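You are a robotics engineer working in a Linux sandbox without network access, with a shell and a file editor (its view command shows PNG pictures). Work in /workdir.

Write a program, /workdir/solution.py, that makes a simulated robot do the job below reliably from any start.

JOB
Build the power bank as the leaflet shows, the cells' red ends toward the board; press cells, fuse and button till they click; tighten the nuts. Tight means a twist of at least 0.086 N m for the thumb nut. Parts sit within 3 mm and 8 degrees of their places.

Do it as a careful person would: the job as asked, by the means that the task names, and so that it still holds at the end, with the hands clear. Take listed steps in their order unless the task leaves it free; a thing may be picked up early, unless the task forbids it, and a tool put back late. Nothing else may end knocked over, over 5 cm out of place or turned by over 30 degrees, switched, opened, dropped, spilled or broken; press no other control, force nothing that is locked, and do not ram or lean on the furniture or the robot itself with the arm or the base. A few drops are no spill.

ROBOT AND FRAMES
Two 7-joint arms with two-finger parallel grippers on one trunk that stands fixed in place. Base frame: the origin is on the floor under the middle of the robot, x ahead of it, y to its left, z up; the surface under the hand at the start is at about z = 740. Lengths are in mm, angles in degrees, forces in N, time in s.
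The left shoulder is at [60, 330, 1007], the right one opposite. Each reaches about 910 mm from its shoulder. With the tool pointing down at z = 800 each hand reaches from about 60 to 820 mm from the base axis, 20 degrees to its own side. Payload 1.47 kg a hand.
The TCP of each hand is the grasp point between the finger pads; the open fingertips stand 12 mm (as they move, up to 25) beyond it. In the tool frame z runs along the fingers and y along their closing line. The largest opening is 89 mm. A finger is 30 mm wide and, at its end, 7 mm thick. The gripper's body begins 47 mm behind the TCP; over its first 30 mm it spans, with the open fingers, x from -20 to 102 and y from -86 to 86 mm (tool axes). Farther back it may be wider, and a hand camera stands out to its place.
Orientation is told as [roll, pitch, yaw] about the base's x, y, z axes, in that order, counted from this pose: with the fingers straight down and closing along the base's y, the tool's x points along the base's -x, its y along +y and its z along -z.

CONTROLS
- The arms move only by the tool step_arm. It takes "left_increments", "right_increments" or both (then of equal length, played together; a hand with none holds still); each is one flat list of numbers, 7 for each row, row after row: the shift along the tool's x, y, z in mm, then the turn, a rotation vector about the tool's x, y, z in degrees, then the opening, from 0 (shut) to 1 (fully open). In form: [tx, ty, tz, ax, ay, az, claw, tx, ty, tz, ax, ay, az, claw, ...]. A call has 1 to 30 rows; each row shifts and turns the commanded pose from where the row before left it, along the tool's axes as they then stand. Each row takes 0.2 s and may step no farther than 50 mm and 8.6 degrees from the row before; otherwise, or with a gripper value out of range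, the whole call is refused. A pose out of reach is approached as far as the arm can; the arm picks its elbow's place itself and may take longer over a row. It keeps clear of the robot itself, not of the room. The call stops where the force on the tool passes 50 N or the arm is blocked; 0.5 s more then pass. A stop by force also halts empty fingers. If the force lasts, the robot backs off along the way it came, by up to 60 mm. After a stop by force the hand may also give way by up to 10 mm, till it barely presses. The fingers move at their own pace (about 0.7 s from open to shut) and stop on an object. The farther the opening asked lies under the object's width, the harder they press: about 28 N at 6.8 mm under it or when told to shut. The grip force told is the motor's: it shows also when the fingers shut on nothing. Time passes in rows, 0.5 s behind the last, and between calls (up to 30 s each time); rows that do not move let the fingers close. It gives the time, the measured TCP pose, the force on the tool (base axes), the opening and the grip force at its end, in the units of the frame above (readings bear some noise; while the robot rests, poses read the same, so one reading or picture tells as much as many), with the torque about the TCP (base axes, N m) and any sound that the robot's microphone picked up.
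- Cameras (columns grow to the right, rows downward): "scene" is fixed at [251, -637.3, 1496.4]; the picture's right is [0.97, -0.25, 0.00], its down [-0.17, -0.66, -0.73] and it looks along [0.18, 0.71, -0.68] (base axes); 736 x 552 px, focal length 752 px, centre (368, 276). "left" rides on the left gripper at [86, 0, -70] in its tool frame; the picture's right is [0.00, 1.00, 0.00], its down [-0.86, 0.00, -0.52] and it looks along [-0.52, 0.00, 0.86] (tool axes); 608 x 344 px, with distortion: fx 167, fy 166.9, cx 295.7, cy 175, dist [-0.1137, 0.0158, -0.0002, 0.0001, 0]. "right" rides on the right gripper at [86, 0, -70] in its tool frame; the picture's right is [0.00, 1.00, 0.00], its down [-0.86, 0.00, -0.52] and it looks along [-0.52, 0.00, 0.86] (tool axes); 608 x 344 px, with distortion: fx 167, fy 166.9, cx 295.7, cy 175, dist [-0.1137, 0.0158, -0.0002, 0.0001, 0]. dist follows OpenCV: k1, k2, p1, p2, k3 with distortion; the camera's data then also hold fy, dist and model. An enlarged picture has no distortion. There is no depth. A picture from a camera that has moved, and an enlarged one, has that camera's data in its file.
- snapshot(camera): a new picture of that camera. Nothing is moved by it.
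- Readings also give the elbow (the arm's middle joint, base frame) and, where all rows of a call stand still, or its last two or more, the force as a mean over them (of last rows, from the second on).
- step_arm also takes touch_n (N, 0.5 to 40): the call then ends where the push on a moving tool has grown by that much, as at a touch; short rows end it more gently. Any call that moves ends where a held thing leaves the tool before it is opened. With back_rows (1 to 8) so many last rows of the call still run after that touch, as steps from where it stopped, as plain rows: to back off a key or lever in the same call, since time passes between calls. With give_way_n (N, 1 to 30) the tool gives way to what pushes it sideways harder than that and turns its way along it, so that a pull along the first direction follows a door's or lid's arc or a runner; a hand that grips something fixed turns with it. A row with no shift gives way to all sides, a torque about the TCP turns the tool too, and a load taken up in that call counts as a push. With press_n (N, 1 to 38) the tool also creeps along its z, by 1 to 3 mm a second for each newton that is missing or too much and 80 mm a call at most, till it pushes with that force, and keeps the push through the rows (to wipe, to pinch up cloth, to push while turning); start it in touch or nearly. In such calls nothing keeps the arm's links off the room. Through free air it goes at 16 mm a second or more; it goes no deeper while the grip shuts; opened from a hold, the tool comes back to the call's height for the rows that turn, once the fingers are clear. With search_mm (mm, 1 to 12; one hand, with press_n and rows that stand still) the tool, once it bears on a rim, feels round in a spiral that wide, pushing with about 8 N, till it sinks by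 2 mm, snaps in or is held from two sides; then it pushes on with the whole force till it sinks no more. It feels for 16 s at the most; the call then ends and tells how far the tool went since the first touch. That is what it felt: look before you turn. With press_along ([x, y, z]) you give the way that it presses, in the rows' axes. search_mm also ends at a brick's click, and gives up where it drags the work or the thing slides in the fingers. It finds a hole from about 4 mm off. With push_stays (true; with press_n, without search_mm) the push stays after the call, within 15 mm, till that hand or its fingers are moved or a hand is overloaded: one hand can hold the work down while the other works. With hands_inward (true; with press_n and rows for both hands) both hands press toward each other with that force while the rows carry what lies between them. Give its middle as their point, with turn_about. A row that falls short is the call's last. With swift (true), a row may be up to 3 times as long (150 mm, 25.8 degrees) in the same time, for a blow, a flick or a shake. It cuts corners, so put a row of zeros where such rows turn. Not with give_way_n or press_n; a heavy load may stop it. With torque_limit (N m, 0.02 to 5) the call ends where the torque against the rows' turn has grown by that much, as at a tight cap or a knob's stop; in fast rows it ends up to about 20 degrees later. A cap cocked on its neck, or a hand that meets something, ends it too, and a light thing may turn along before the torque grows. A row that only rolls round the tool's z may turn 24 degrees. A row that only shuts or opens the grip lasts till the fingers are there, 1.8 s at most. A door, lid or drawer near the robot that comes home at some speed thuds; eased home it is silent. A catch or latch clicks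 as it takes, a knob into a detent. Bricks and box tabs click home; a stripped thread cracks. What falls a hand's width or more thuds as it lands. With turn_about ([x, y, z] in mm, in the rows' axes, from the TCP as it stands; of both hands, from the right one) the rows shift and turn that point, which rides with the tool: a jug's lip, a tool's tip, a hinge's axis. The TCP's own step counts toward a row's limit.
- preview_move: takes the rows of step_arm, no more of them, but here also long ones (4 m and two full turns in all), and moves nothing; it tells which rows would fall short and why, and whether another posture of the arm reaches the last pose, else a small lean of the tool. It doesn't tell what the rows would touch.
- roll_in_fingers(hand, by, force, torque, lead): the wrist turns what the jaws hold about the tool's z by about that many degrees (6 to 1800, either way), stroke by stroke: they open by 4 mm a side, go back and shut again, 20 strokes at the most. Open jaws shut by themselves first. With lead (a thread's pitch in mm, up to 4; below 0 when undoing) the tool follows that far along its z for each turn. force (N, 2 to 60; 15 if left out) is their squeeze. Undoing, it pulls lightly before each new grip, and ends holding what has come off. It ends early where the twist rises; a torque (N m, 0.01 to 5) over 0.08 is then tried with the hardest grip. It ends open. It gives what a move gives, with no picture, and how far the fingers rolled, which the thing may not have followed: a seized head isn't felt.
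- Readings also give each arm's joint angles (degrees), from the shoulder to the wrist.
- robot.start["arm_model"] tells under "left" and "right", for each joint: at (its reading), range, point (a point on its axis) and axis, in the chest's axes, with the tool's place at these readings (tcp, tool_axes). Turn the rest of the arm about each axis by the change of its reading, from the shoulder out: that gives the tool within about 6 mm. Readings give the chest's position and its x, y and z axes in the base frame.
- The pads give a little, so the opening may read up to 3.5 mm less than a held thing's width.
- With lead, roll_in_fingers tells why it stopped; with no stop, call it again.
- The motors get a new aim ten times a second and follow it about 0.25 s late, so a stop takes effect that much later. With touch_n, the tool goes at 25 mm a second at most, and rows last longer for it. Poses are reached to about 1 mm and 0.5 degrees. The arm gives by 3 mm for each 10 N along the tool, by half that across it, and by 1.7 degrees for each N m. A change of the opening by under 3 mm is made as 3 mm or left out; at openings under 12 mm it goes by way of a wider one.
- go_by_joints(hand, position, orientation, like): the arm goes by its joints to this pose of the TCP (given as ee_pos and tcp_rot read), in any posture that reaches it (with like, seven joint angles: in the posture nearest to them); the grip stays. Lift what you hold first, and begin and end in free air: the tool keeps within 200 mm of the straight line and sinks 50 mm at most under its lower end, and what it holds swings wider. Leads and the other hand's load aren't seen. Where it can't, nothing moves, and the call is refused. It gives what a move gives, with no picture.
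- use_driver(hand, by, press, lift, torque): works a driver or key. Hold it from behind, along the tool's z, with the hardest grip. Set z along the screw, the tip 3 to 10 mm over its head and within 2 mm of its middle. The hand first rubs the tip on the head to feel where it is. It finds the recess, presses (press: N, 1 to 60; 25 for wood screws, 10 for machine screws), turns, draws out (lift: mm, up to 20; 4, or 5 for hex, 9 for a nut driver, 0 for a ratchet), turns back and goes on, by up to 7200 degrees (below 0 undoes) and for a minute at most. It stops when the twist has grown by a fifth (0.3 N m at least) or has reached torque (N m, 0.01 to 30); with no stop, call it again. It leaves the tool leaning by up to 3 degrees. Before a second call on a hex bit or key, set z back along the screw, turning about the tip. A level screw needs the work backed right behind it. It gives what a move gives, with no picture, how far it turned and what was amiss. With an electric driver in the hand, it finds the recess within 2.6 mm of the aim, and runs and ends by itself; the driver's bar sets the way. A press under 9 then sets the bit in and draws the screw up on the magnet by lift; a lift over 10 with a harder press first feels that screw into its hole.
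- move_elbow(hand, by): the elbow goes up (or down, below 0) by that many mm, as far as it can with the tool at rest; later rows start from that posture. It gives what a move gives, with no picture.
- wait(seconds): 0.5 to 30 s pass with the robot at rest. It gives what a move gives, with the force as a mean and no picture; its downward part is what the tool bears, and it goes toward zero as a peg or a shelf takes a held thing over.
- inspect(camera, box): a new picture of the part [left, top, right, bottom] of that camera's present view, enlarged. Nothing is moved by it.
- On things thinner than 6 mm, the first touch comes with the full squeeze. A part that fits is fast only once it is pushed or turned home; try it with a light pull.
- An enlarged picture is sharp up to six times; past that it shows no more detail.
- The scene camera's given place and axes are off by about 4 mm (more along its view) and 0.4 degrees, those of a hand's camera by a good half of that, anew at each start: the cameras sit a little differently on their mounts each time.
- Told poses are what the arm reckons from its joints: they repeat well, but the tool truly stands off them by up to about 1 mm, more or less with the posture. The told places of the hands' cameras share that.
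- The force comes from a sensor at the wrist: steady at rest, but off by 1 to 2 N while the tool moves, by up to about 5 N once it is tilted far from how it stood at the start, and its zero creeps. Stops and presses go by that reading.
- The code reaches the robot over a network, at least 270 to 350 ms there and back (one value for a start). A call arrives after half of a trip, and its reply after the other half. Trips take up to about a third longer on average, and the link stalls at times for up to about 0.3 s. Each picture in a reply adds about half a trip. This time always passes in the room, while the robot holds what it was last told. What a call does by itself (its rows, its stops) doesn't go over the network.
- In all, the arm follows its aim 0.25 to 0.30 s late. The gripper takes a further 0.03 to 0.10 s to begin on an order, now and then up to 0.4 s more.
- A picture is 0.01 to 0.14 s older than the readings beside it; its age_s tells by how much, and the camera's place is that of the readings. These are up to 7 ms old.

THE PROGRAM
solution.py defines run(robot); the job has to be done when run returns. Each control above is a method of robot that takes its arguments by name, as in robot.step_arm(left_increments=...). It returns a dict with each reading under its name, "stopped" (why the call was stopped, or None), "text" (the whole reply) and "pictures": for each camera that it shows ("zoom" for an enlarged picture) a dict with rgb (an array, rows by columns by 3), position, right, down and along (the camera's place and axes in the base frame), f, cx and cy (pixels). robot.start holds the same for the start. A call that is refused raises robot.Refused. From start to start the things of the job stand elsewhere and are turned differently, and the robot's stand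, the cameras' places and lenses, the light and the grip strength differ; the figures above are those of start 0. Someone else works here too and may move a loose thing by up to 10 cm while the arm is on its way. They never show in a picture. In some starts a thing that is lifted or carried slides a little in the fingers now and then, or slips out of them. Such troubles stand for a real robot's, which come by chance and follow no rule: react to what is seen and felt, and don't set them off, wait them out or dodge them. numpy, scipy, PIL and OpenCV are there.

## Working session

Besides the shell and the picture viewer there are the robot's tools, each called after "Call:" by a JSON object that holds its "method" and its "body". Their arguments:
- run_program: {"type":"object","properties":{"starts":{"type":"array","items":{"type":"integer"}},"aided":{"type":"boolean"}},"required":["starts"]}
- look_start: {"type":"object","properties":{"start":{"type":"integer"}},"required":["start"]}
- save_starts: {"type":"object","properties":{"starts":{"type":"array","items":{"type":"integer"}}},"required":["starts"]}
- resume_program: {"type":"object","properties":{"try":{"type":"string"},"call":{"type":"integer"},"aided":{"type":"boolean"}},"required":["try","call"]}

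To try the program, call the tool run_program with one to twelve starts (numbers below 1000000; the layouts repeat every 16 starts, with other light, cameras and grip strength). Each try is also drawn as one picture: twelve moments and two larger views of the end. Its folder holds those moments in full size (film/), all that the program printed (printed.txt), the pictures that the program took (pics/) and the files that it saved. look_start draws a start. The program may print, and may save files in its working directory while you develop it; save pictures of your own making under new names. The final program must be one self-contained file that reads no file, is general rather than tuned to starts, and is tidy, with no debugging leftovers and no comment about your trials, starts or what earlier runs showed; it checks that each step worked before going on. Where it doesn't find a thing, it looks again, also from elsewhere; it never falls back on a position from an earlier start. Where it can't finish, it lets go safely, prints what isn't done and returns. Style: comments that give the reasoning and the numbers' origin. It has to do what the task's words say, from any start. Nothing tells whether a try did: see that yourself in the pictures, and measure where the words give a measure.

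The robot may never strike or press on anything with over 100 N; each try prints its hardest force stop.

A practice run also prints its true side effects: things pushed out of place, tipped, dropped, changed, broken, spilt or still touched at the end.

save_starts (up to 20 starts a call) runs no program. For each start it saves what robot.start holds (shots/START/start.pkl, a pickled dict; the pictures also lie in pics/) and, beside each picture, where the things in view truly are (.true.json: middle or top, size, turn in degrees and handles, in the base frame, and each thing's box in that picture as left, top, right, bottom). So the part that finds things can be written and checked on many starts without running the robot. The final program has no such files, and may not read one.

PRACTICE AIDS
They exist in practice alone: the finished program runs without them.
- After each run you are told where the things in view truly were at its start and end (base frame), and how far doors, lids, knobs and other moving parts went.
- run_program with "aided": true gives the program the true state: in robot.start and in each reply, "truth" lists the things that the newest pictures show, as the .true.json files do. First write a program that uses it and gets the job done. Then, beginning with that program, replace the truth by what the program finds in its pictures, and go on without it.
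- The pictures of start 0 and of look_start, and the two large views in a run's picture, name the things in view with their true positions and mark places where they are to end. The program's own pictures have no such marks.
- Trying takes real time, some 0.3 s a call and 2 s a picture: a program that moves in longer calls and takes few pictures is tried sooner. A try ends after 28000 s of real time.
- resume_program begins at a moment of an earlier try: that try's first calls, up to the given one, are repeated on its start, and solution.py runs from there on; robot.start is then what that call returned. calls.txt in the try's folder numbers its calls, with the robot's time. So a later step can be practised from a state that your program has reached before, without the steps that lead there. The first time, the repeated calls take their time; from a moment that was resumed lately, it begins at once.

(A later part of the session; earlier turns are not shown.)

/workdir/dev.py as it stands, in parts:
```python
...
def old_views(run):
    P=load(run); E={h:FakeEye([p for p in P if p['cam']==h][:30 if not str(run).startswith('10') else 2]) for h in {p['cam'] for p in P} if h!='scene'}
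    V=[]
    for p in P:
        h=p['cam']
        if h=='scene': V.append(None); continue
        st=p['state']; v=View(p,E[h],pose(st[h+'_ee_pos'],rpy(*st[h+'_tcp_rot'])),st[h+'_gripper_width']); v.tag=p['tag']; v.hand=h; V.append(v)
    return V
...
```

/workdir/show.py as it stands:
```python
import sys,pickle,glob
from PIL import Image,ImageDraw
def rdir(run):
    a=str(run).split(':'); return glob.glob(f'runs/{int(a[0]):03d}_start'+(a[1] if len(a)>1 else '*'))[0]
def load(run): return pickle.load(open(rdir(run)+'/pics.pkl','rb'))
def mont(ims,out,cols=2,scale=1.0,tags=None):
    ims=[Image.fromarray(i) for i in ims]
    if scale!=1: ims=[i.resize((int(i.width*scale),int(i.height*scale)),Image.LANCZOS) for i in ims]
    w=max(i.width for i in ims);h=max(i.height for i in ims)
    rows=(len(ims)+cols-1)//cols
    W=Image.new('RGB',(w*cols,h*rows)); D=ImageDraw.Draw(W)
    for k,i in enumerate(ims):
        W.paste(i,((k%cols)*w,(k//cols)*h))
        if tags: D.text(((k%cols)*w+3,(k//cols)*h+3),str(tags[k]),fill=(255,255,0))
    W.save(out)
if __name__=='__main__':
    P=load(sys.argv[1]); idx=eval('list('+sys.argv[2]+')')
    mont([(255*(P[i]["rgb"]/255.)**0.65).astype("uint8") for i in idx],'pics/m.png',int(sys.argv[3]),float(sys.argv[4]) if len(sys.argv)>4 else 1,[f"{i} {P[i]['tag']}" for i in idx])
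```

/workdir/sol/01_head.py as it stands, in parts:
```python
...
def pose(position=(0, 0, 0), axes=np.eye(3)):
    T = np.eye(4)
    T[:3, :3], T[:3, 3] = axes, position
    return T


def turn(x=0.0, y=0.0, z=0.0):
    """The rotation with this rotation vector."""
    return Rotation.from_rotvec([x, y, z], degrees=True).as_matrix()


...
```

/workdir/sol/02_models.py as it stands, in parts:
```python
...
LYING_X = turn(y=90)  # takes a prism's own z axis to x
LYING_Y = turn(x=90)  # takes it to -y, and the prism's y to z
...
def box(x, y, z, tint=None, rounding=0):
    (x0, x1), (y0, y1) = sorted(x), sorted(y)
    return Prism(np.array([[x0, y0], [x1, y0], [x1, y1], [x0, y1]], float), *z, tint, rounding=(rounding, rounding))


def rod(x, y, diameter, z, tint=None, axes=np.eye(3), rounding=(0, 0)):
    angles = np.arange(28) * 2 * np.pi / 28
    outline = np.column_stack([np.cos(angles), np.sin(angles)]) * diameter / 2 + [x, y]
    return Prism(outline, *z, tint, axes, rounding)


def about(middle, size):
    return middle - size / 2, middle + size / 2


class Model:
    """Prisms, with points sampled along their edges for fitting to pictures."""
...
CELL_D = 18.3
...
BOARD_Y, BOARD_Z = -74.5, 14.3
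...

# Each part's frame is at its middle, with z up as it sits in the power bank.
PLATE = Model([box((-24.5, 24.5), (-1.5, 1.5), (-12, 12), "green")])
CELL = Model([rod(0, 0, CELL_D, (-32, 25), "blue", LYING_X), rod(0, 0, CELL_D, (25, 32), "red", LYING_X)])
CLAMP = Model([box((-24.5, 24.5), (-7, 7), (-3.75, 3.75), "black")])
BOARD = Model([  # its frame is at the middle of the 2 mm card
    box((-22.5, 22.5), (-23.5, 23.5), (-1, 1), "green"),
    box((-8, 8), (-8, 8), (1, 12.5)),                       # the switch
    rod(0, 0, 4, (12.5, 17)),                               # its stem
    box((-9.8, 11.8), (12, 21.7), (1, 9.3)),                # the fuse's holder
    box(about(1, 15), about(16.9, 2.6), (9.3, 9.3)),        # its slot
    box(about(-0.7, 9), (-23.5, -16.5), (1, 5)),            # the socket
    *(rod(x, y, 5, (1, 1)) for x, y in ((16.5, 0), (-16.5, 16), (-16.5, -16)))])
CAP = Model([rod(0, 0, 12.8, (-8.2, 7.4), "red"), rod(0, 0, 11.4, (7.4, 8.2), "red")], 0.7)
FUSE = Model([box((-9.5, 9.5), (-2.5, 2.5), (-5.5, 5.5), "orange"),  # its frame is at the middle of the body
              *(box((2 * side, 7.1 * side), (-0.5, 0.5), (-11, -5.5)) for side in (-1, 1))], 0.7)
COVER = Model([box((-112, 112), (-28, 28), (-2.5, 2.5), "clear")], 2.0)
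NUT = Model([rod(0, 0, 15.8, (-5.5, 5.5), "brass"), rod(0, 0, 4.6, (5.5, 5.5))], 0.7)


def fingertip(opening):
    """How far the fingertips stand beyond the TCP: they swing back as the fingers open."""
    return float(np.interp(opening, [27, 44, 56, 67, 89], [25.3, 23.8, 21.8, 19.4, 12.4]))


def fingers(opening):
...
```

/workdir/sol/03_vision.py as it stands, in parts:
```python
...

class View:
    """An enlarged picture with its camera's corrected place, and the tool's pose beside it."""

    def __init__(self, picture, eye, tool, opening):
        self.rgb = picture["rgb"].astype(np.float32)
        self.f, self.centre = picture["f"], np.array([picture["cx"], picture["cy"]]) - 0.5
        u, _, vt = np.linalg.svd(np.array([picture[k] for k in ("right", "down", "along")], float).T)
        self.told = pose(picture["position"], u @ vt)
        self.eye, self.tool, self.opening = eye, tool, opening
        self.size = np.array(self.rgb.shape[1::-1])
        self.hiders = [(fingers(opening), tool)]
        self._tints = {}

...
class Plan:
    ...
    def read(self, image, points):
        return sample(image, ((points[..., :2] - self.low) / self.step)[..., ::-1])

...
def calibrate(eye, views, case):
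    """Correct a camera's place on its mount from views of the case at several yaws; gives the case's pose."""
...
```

```bash
cd /workdir && cat t8.py t9.py | head -120; export OPENBLAS_NUM_THREADS=1; python3 show.py 10:1 'range(0,28)' 4 0.6
```

```text
import os; os.environ['OPENBLAS_NUM_THREADS']='1'
from dev import *
cal=pickle.load(open('cal10.pkl','rb')); W=[]
for s in (1,6,12,15):
    for v in old_views(f'10:{s}'):
        if v.tag=='cal': v.eye.correction,T=cal[s,v.hand]; W.append([v,T])
V=old_views(4)[:12]; T=calibrate(V[0].eye,V,at(408,56,740)); print(show6(V[0].eye.correction),show6(T)); W+=[[v,T] for v in V]
P=dict(floor=10.5,wi=25,wo=28,li=109,lo=112,px=14,py=98.8,gx=22,gw=2.5,gz=36.3,g0=-19.7,g1=-2.2,g2=50.2,g3=67.6,mx=11.1,pl=9,pw=2,p0=-34.3,p1=35.4,ml=8,mw=2,m0=12.1,m1=82,
 rw=1.5,rz=19.3,s0=-45.8,s1=23.9,s2=93.7,sw=4,sx=21,sz=19.3,stx=19.6,sty=103.8,std=4,stz=48,pgx=16,pg0=-91,pg1=-58,pgD=8,pgd=4,bz=16,pz=20,bot=8,e=3)
def build(p):
    g=types.SimpleNamespace(**p); F=g.floor
    pr=[box((-g.wi,g.wi),(-g.li,g.li),(g.bot,F))]
    ribs=[(g.s0-g.sw/2-g.e,g.s0-g.sw/2),(g.s0+g.sw/2,g.s1-g.sw/2),(g.s1+g.sw/2,g.s2-g.sw/2),(g.s2+g.sw/2,g.s2+g.sw/2+g.e)]
    for side in(-1,1):
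        pr+=[box((g.wi*side,g.wo*side),(-g.lo,g.lo),(g.bot,RIM)),box((-g.wi,g.wi),(g.li*side,g.lo*side),(g.bot,RIM))]
        pr+=[box((g.px*side,g.wi*side),(g.py*e,g.li*e),(F,RIM)) for e in(-1,1)]
        pr+=[box((g.gx*side,g.wi*side),about(y,g.gw),(F,g.gz)) for y in(g.g0,g.g1,g.g2,g.g3)]
        for y in(g.p0,g.p1): pr+=[box(about(g.mx*side,g.pl),about(y,g.pw),(F,F)),box(about(g.mx*side,g.pw),about(y,g.pl),(F,F))]
        pr+=[box(about(g.mx*side,g.mw),about(y,g.ml),(F,F)) for y in(g.m0,g.m1)]
        pr+=[box((g.sx*side,g.wi*side),y,(F,g.sz)) for y in ribs]
        pr+=[rod(g.stx*side,g.sty*e,g.std,(RIM,g.stz)) for e in(-1,1)]
    pr+=[box((-g.rw,g.rw),y,(F,g.rz)) for y in ribs]
    for x,y in((0,g.pg0),(g.pgx,g.pg1),(-g.pgx,g.pg1)): pr+=[rod(x,y,g.pgD,(F,g.bz)),rod(x,y,g.pgd,(g.bz,g.pz))]
    return Model(pr,1.5137)
for it,win in enumerate((1.0,.8,.6,.5,.4,.4)):
    M=build(P); keys=list(P); D=[]
    for k in keys: m=build({**P,k:P[k]+1e-4}); D.append((m.points-M.points)/1e-4)
    D=np.array(D); N=np.eye(len(keys))*1.; b=np.zeros(len(keys)); ms=[]
    idx={tuple(p):i for i,p in enumerate(M.points)}
    for w in W:
        v=w[0]; f=refine(M,w[1],[v],(1,1,1,.03,.03,1),windows=(.8,.5) if it==0 else (.5,)); w[1]=T=f.pose; ms.append(f.match)
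        o=Outline(M,T,v); g,wt=o.weighed_gaps(win); I=np.array([idx[tuple(p)] for p in o.points]); base=o.across(T)
        J=np.column_stack([((v.project(carry(T,o.points+.01*d[I]))*o.normal).sum(1)-base)/.01 for d in D])
        Jp=np.column_stack([(o.across(nudged(T,.01*e))-base)/.01 for e in np.eye(6)[[0,1,2,5]]])
        A=Jp.T@(Jp*wt[:,None])+np.diag([1,1,10,1]); C=J.T@(Jp*wt[:,None])
        N+=J.T@(J*wt[:,None])-C@np.linalg.solve(A,C.T); b+=J.T@(g*wt)-C@np.linalg.solve(A,Jp.T@(g*wt))
    d=np.linalg.solve(N,b)
    for k,x in zip(keys,d): P[k]+=x
    print(np.mean(ms).round(3),np.mean([w[1][2,3] for w in W]).round(2),np.abs(d).max().round(2))
print({k:round(float(x),2) for k,x in P.items()})
M=build(P); mont([overlay(W[i][0],[(M,W[i][1])],k=1.4) for i in (32,34,38,41)],'pics/m.png',2)
import os; os.environ['OPENBLAS_NUM_THREADS']='1'
from dev import *
V=old_views(4)[:12]; T=calibrate(V[0].eye,V,at(408,56,740)); cor=V[0].eye.correction
V=old_views(5); V[0].eye.correction=cor
ims=[]
def tune(name,build,P,views,T,doubt=(2,2,1,.1,.1,5),reach=(2,2,0,0,0,4)):
    M=build(types.SimpleNamespace(**P)); T,_=search(M,around(T,reach,(.5,.5,1,1,1,2)),views,.7); T0=T
    for it,win in enumerate((1.0,.8,.6,.5,.4,.3,.3)):
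        M=build(types.SimpleNamespace(**P)); keys=list(P)
        MS=[build(types.SimpleNamespace(**{**P,k:P[k]+1e-4})) for k in keys]; n=len(keys)
        N=np.diag([3.]*n+list(1/np.square(doubt))); b=np.zeros(n+6); idx={tuple(p):i for i,p in enumerate(M.points)}; ms=[]
        for v in views:
            o=Outline(M,T,v); g,wt=o.weighed_gaps(win); I=o.index; rr=(o.points-M.points[I])/np.maximum(M.radii[I],1e-9)[:,None]; D=[((m.points-M.points)[I]+rr*(m.radii-M.radii)[I,None])/1e-4 for m in MS]; base=o.across(T); ms.append(wt.mean())
            J=np.column_stack([((v.project(carry(T,o.points+.01*d))*o.normal).sum(1)-base)/.01 for d in D]+[(o.across(nudged(T,.01*e))-base)/.01 for e in np.eye(6)])
            N+=J.T@(J*wt[:,None]); b+=J.T@(g*wt)
        d=np.linalg.solve(N,b); T=nudged(T,d[n:])
        for k,x in zip(keys,d): P[k]+=x
    print(name,show6(T),np.round(ms,2),{k:round(float(x),2) for k,x in P.items()})
    for v in views[:4]: ims.append(cv2.resize(overlay(v,[(M,T)],k=1.5,crop=(T[:3,3],200)),(400,400)))
sp=.6137
tune('board',lambda g:Model([box((-g.a,g.a),(-g.b,g.b),(-g.t,g.t)),box((-g.c,g.c),(-g.c,g.c),(g.t,g.cz),rounding=g.r),rod(0,0,g.sd,(g.cz,g.sz),rounding=(0,.8)),box((g.h0,g.h1),(g.h2,g.h3),(g.t,g.hz)),box(about(g.sx,g.sl),about(g.sy,g.sw),(g.hz,g.hz)),box(about(g.ux,g.uw),(g.u0,g.u1),(g.t,g.uz),rounding=g.ur),*(rod(x,y,g.hd,(g.t,g.t)) for x,y in((g.x0,0),(-g.x0,g.y0),(-g.x0,-g.y0))),
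 box(about(g.ax,g.aw),about(g.ay,g.ah),(g.t,2)),box(about(g.bx,g.bw),about(g.by,g.bh),(g.t,2)),box(about(g.ex,g.ew),about(g.ey,g.eh),(g.t,2))],sp),
 dict(a=22.5,b=23.5,t=1,c=8,r=1,cz=12.5,sd=4,sz=17,h0=-9.8,h1=11.8,h2=12.2,h3=22,hz=8.8,sx=1,sl=15,sy=17.1,sw=2.7,ux=-.8,uw=8.5,u0=-23.5,u1=-16.5,uz=4.3,ur=.7,hd=5,x0=16.5,y0=16,ax=13.5,aw=8,ay=-14,ah=8,bx=-15,bw=8,by=0,bh=8,ex=16,ew=5,ey=12,eh=7),V[0:4],at(385,-135,741,-142))
Rf=turn(z=-41)@turn(x=90)
tune('fuse',lambda g:Model([box((-g.a,g.a),(-g.b,g.b),(-g.c,g.c),rounding=g.r),*(box((g.x0*s,g.x1*s),(-g.t,g.t),(g.z,-g.c)) for s in(-1,1))],sp),dict(a=9.5,b=2.5,c=5.5,r=1,x0=1.8,x1=7.1,t=.9,z=-10.5),V[4:8],pose((490,-109.5,742.7),Rf))
tune('clamp',lambda g:Model([box((-g.a,g.a),(-g.b,g.b),(-g.c,g.c),rounding=g.r)],sp),dict(a=24.5,b=7,c=3,r=1),V[12:16],at(498,-167,743.75,146+90))
tune('nut',lambda g:Model([rod(0,0,g.d,(-g.c,g.c)),rod(0,0,g.h,(g.c,g.c))],sp),dict(d=15.8,c=4.6,h=4.6),V[16:20],at(319.5,-108,746.3),reach=(2,2,0,0,0,0))
Rc=turn(z=132+180)@turn(x=90)
tune('cap',lambda g:Model([rod(0,0,g.d,(-g.c,g.c),rounding=(0,g.r)),rod(0,0,g.h,(g.c,g.c),axes=turn(x=180))],sp),dict(d=13,c=8.2,r=1.2,h=5),V[20:24],pose((344,63.5,746.6),Rc))
V=old_views(6); V[0].eye.correction=cor
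tune('cell',lambda g:Model([rod(0,0,g.d,(-g.l,g.b),None,LYING_X,(g.r,0)),rod(0,0,g.d2,(g.b,g.l),None,LYING_X,(0,g.r))],sp),dict(d=18.3,d2=18.3,l=32,b=24,r=.7),V[12:13],at(610,182,749.2,-16),doubt=(2,2,.01,.01,.01,5),reach=(3,3,0,0,0,4))
V=old_views(9); V[10].eye.correction=cor
tune('cover',lambda g:Model([box((-g.a,g.a),(-g.b,g.b),(-g.c,g.c))],sp*3),dict(a=112,b=28,c=2.5),V[10:11],at(522.5,55,756.5,-90),doubt=(2,2,.01,.01,.01,5),reach=(3,3,0,0,0,2))
mont(ims,'pics/m.png',6,.7)Traceback (most recent call last):
  File "/workdir/show.py", line 18, in <module>
    mont([(255*(P[i]["rgb"]/255.)**0.65).astype("uint8") for i in idx],'pics/m.png',int(sys.argv[3]),float(sys.argv[4]) if len(sys.argv)>4 else 1,[f"{i} {P[i]['tag']}" for i in idx])
                ~^^^
IndexError: list index out of range
```

```bash
cd /workdir && export OPENBLAS_NUM_THREADS=1; python3 show.py 10:1 'range(0,len(P))' 4 0.62
```

```text
(no output)
```

View /workdir/pics/m.png

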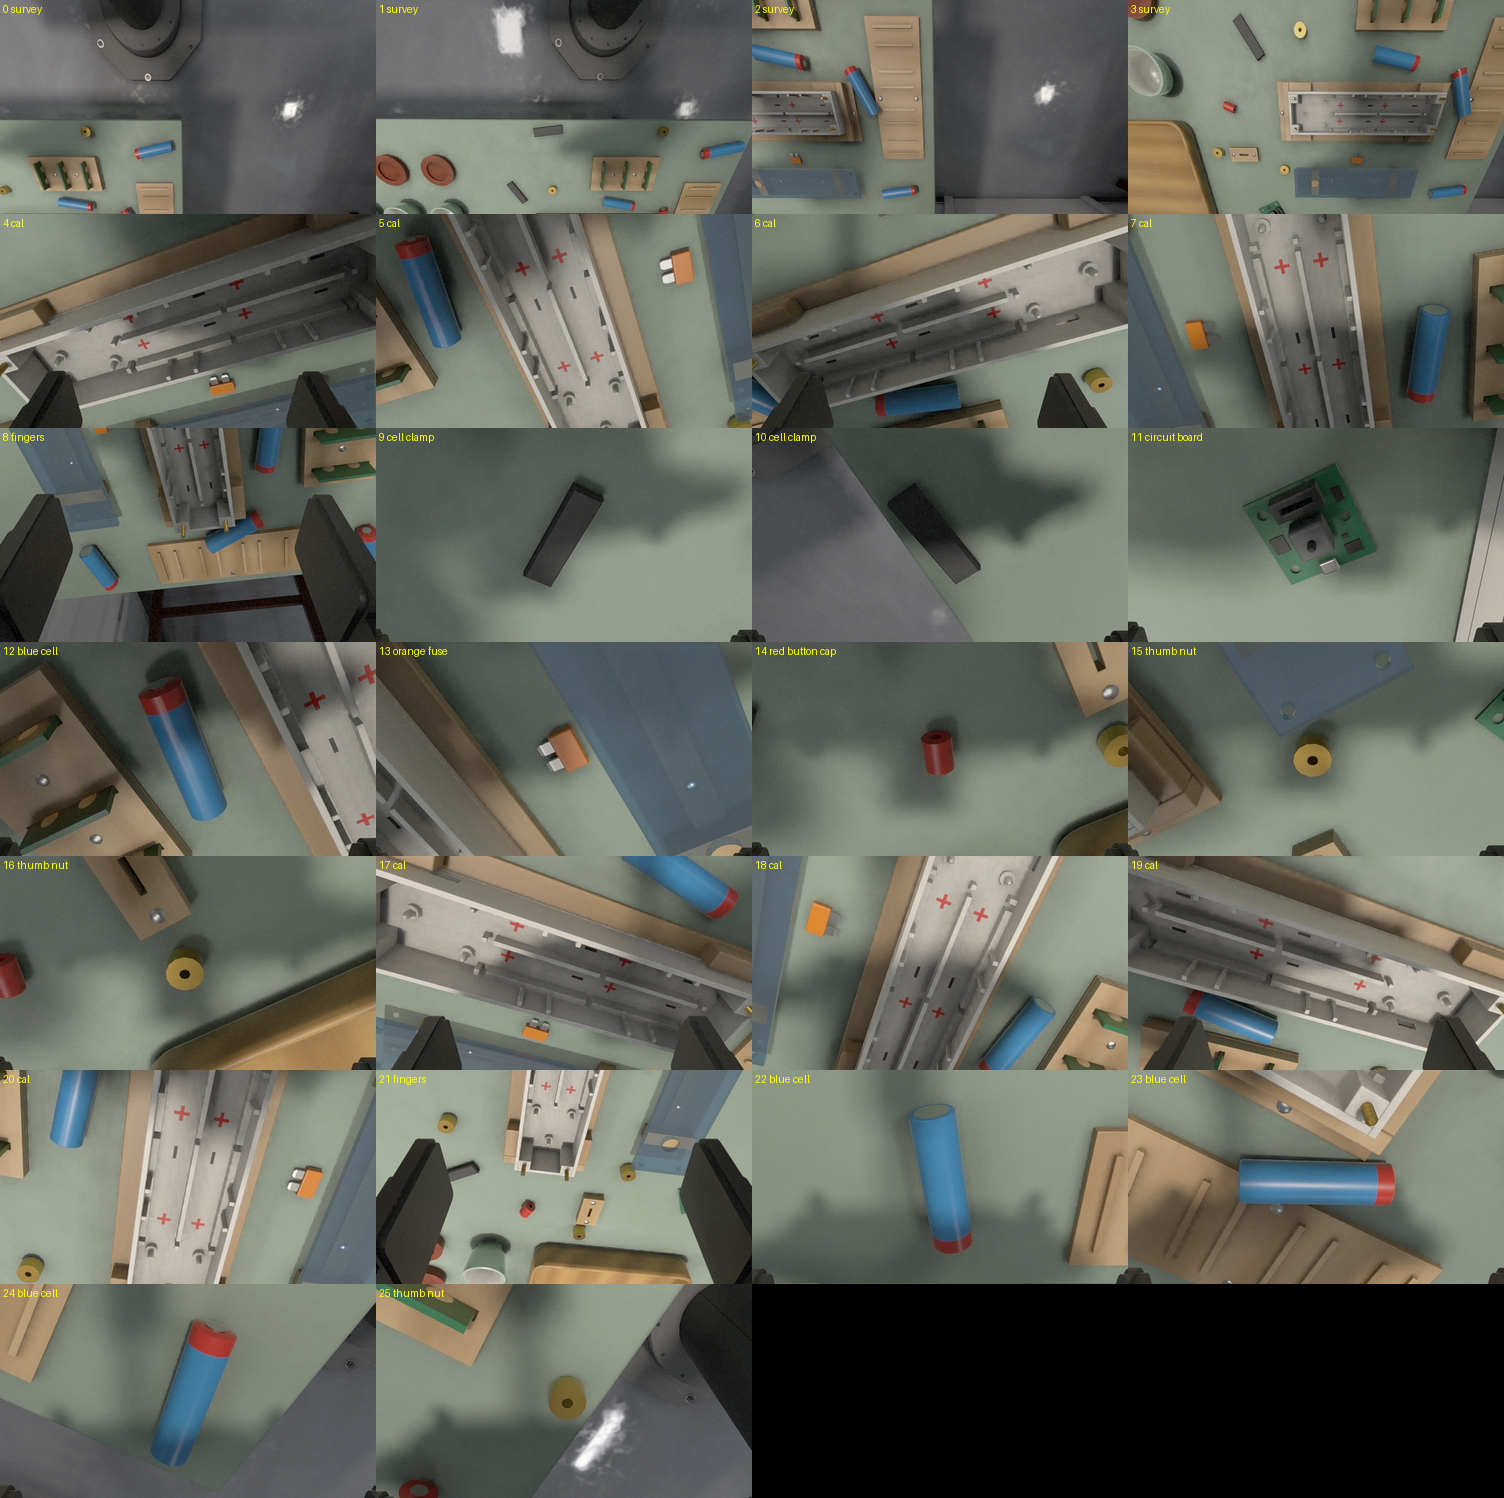

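```bash
cd /workdir && cut -c1-230 runs/009_start0/log.txt | grep -v joints | sed -n '1,200p' | grep -n -i -E "press|TOUCH|roll|snap" | head -50; cat runs/010_start1/pics/013_zoom.json; cat runs/010_start1/pics/000_left.json; head -c 1200 runs/010_start1/calls.txt; grep -o "'range': \[[^]]*\]" runs/012_start0/log.txt | head -8
```

```text
4:t216.0 go [396.1, 45.7, 793.3] [-0.1, -0.1, -90.0] F [0.1, -0.2, 1.1] w 0.0 22.6 stopped in row 4 (right hand): TOUCH
5:t217.4 press15 [396.3, 46.0, 793.2] [-0.2, 0.0, -89.9] F [-4.8, -6.0, 16.5] w 0.0 22.9 
6:t218.9 press22 [396.5, 46.0, 793.1] [-0.4, 0.0, -89.9] F [-6.9, -8.8, 22.8] w 0.0 23.1 
7:t220.3 press30 [397.2, 46.4, 792.0] [-0.4, 0.0, -89.9] F [-8.1, -10.1, 27.5] w 0.0 22.2 heard: snap
12:t228.2 press15 [398.8, 114.8, 792.0] [0.3, 0.1, -90.0] F [-3.1, -5.4, 16.1] w 0.0 21.8 heard: snap
13:t229.7 press22 [398.9, 114.8, 791.9] [0.3, 0.0, -90.0] F [-5.6, -8.8, 23.9] w 0.0 22.1 
14:t231.1 press30 [399.0, 114.8, 791.8] [0.2, 0.0, -90.0] F [-8.1, -12.2, 30.8] w 0.0 22.0 
37:t278.6 go [415.7, -19.1, 801.1] [0.0, -0.1, -0.1] F [0.3, -0.2, 0.7] w 18.7 28.1 stopped in row 7 (left hand): TOUCH
38:t280.5 press6 [416.4, -19.3, 801.1] [0.0, -0.4, -0.1] F [0.3, -0.5, 5.8] w 18.7 28.1 
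39:t281.9 press10 [417.3, -19.7, 800.6] [-0.1, -0.6, -0.1] F [1.2, -0.1, 10.0] w 18.7 27.7 
40:t283.3 press15 [417.2, -20.6, 797.6] [-0.2, -0.7, -0.1] F [0.6, 1.4, 13.5] w 18.7 27.9 
41:t284.8 press22 [417.4, -21.3, 796.5] [-0.4, -1.0, -0.1] F [0.5, 1.7, 21.3] w 19.0 28.2 
52:t312.1 go [339.8, -29.6, 768.1] [0.0, 0.1, 89.9] F [-0.2, 0.0, 0.8] w 12.9 27.8 stopped in row 5 (right hand): TOUCH
73:t351.9 press6 [408.8, -20.1, 803.4] [0.0, 0.2, 0.1] F [-0.6, 1.3, 7.3] w 12.9 27.5 
74:t353.4 press10 [408.8, -19.9, 802.6] [0.0, 0.2, 0.1] F [-0.8, 2.3, 8.1] w 12.9 27.7 heard: snap
75:t354.8 press15 [409.2, -20.2, 802.6] [-0.1, 0.2, 0.0] F [-3.7, 3.5, 16.2] w 12.9 27.7 
76:t356.2 press22 [409.3, -20.4, 802.5] [-0.2, 0.1, 0.1] F [-4.9, 5.1, 22.1] w 12.9 28.6 
97:t398.1 go [387.9, -48.2, 816.7] [0.1, 0.1, -120.0] F [0.4, -0.8, 0.5] w 15.3 28.7 stopped in row 5 (right hand): TOUCH
98:t459.1 roll [387.5, -48.8, 815.6] [-0.6, -0.4, 79.5] F [0.4, 0.4, 0.5] w 24.1 0.1 fingers rolled: 1060.0 | strokes: 7
99:{'stopped': None, 'time': 459.1, 'stops so far': '1, the hardest at 64 N', 'fingers rolled': 1060.0, 'strokes': 7, 'pictures': {}}
100:t528.1 roll [387.2, -49.7, 813.9] [-0.9, 0.1, 78.9] F [-0.1, -0.4, 0.3] w 24.1 0.0 fingers rolled: 1080.0 | strokes: 7
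101:{'stopped': None, 'time': 528.1, 'stops so far': '1, the hardest at 64 N', 'fingers rolled': 1080.0, 'strokes': 7, 'pictures': {}}
102:t560.9 roll [387.8, -49.3, 813.0] [0.7, 0.1, -124.8] F [-0.5, 0.3, 0.2] w 24.1 0.1 fingers rolled: 182.0 | strokes: 4 | stopped: the twist at the wrist rose to the torque asked for
103:{'stopped': 'the twist at the wrist rose to the torque asked for', 'time': 560.9, 'stops so far': '1, the hardest at 64 N', 'fingers rolled': 182.0, 'strokes': 4, 'pictures': {}}
{"position": [477.3, -65.5, 900.3], "right": [0.3445, 0.9388, -0.001], "down": [0.804, -0.2945, 0.5165], "along": [0.4847, -0.1787, -0.8562], "f": 440.2, "cx": 303.3, "cy": 169.2, "age_s": 0.02}{"position": [289.4, 112.4, 1138.5], "right": [-0.0009, 1.0, 0.0001], "down": [0.8561, 0.0008, 0.5169], "along": [0.5169, 0.0006, -0.8561], "f": 167.0, "cx": 295.7, "cy": 175.0, "fy": 166.9, "dist": [-0.1137, 0.0158, -0.0002, 0.0001, 0], "model": "radial", "age_s": 0.015}1 1.8 s step_arm
2 2.2 s inspect
3 2.7 s inspect
4 5.1 s step_arm
5 5.5 s inspect
6 6.0 s inspect
7 10.2 s step_arm
8 15.2 s step_arm
9 16.5 s step_arm
10 16.9 s inspect
11 19.1 s step_arm
12 20.4 s step_arm
13 20.8 s inspect
14 23.1 s step_arm
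15 24.4 s step_arm
16 24.7 s inspect
17 27.0 s step_arm
18 28.3 s step_arm
19 28.6 s inspect
20 29.1 s inspect
21 30.4 s step_arm
22 34.2 s step_arm
23 35.3 s step_arm
24 35.6 s inspect
25 37.7 s step_arm
26 39.2 s step_arm
27 40.3 s step_arm
28 40.7 s inspect
29 42.0 s step_arm
30 46.0 s step_arm
31 47.2 s step_arm
32 47.5 s inspect
33 48.9 s step_arm
34 52.6 s step_arm
35 53.6 s step_arm
36 54.0 s inspect
37 55.3 s step_arm
38 57.0 s step_arm
39 58.1 s step_arm
40 58.5 s inspect
41 59.9 s step_arm
42 62.0 s step_arm
43 63.1 s step_arm
44 63.4 s inspect
45 64.7 s step_arm
46 66.2 s step_arm
47 67.4 s step_arm
48 67.8 s inspect
49 69.1 s step_arm
50 70.6 s step_arm
51 71.7 s step_arm
52 72.0 s inspect
53 73.5 s step_arm
54 76.0 s step_arm
55 81.5 s step_arm
56 82.7 s step_arm
57 83.1 s inspect
58 85.3 s step_arm
59 86.7 s step_arm
60 87.0 s inspect
61 89.3 s step_arm
62 90.6 s step_arm
63 91.0 s inspect
64 93.3 s step_arm
65 94.6 s step_arm
'range': [[-175.0, 175.0]
```

```bash
cd /workdir && python3 - <<'E'
s=open('sol/02_models.py').read()
a=s.index("# Each part's frame is at its middle"); b=s.index("def fingertip")
s=s[:a]+'''# Each part's frame is at its middle, with z up as it sits in the power bank.
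PLATE = Model([box((-24.5, 24.5), (-1.55, 1.55), (-12, 12), "green"),
               *(rod(x, -2.4, 10, (1.55, 1.55), axes=turn(z=face) @ LYING_Y)  # the contacts
                 for x in BAY_X for face in (0, 180))])
CELL = Model([rod(0, 0, CELL_D, (-32.3, 25.3), "blue", LYING_X), rod(0, 0, CELL_D, (25.3, 32.3), "red", LYING_X)])
CLAMP = Model([box((-24.5, 24.5), (-7, 7), (-2.3, 2.3), "black"), box((-23.7, 23.7), (-6.2, 6.2), (-3.7, 3.7))])
BOARD = Model([  # its frame is at the middle of the card
    box((-22.5, 22.5), (-23.4, 23.4), (-1, 1), "green"),
    box((-8, 8), (-8, 8), (1, 13), rounding=1.6),                    # the switch
    rod(0, 0, 3.9, (13, 17.2), rounding=(0, 0.8)),                   # its stem
    box((-9.85, 11.85), (12.2, 21.95), (1, 8.8)),                    # the fuse's holder
    box(about(0.95, 15), about(17.1, 2.7), (8.8, 8.8)),              # its slot
    box(about(-0.8, 8.1), (-23.35, -16.5), (1, 4.1), rounding=1),    # the socket
    *(box(about(x, a), about(y, b), (1, 2))                          # the chips
      for x, y, a, b in ((14, -14.5, 8, 8.7), (-15.5, -0.5, 8.8, 8.9), (15.6, 11.5, 5.7, 6.9))),
    *(rod(x, y, 5, (1, 1)) for x, y in ((16.5, 0), (-16.5, 16), (-16.5, -16)))])
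CAP = Model([rod(0, 0, 13, (-8, 8), "red", rounding=(0, 1.26))], 0.7)
FUSE = Model([box((-9.5, 9.5), (-2.6, 2.6), (-5.5, 5.5), "orange", 1.1),  # its frame is at the middle of the body
              *(box((1.75 * side, 7.05 * side), (-0.87, 0.87), (-11, -5.5)) for side in (-1, 1))], 0.7)
COVER = Model([box((-112, 112), (-28, 28), (-2.5, 2.5), "clear"), rod(-BOARD_Y, 0, 16, (2.5, 2.5))], 2.0)
NUT = Model([rod(0, 0, 15.8, (-3.7, 5.5), "brass"), rod(0, 0, 11, (-5.5, -3.7)), rod(0, 0, 4.65, (5.5, 5.5))], 0.7)


'''+s[b:]
open('sol/02_models.py','w').write(s)
s=open('sol/03_vision.py').read()
s=s.replace('''class View:
    """An enlarged picture with its camera's corrected place, and the tool's pose beside it."""
''','''def camera_pose(picture):
    u, _, vt = np.linalg.svd(np.array([picture[k] for k in ("right", "down", "along")], float).T)
    return pose(picture["position"], u @ vt)


class View:
    """An enlarged picture with its camera's corrected place, and the tool's pose beside it."""
''').replace('''        u, _, vt = np.linalg.svd(np.array([picture[k] for k in ("right", "down", "along")], float).T)
        self.told = pose(picture["position"], u @ vt)
        self.eye, self.tool, self.opening = eye, tool, opening
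''','''        self.told, self.eye, self.tool = camera_pose(picture), eye, tool
''')
open('sol/03_vision.py','w').write(s)
E
python3 - <<'E'
import os; os.environ['OPENBLAS_NUM_THREADS']='1'
os.chdir('/workdir')
from dev import *
V=old_views(4)[:12]; T=calibrate(V[0].eye,V,at(408,56,740)); cor=V[0].eye.correction
V=old_views(9); print([(i,v.tag,v.hand) for i,v in enumerate(V) if v])
mont([(255*(V[i].rgb/255)**.65).astype('uint8') for i in range(len(V)) if V[i]][:20],'pics/m.png',4,.65,list(range(20)))
E
```

```text
[(0, 'B sees', 'left'), (1, 'hover', 'left'), (2, 'fuse down', 'left'), (3, 'fuse pressed', 'left'), (4, 'fuse', 'left'), (5, 'cap hover', 'right'), (6, 'B sees', 'left'), (7, 'hover', 'left'), (8, 'cap down', 'left'), (9, 'cap', 'left'), (10, 'cover', 'right'), (11, 'near end', 'right'), (12, 'far end', 'right'), (13, 'cover on', 'right'), (14, 'nut hover', 'right'), (15, 'nut down', 'right'), (16, 'rolled', 'right'), (17, 'rolled', 'right'), (18, 'rolled', 'right')]
```

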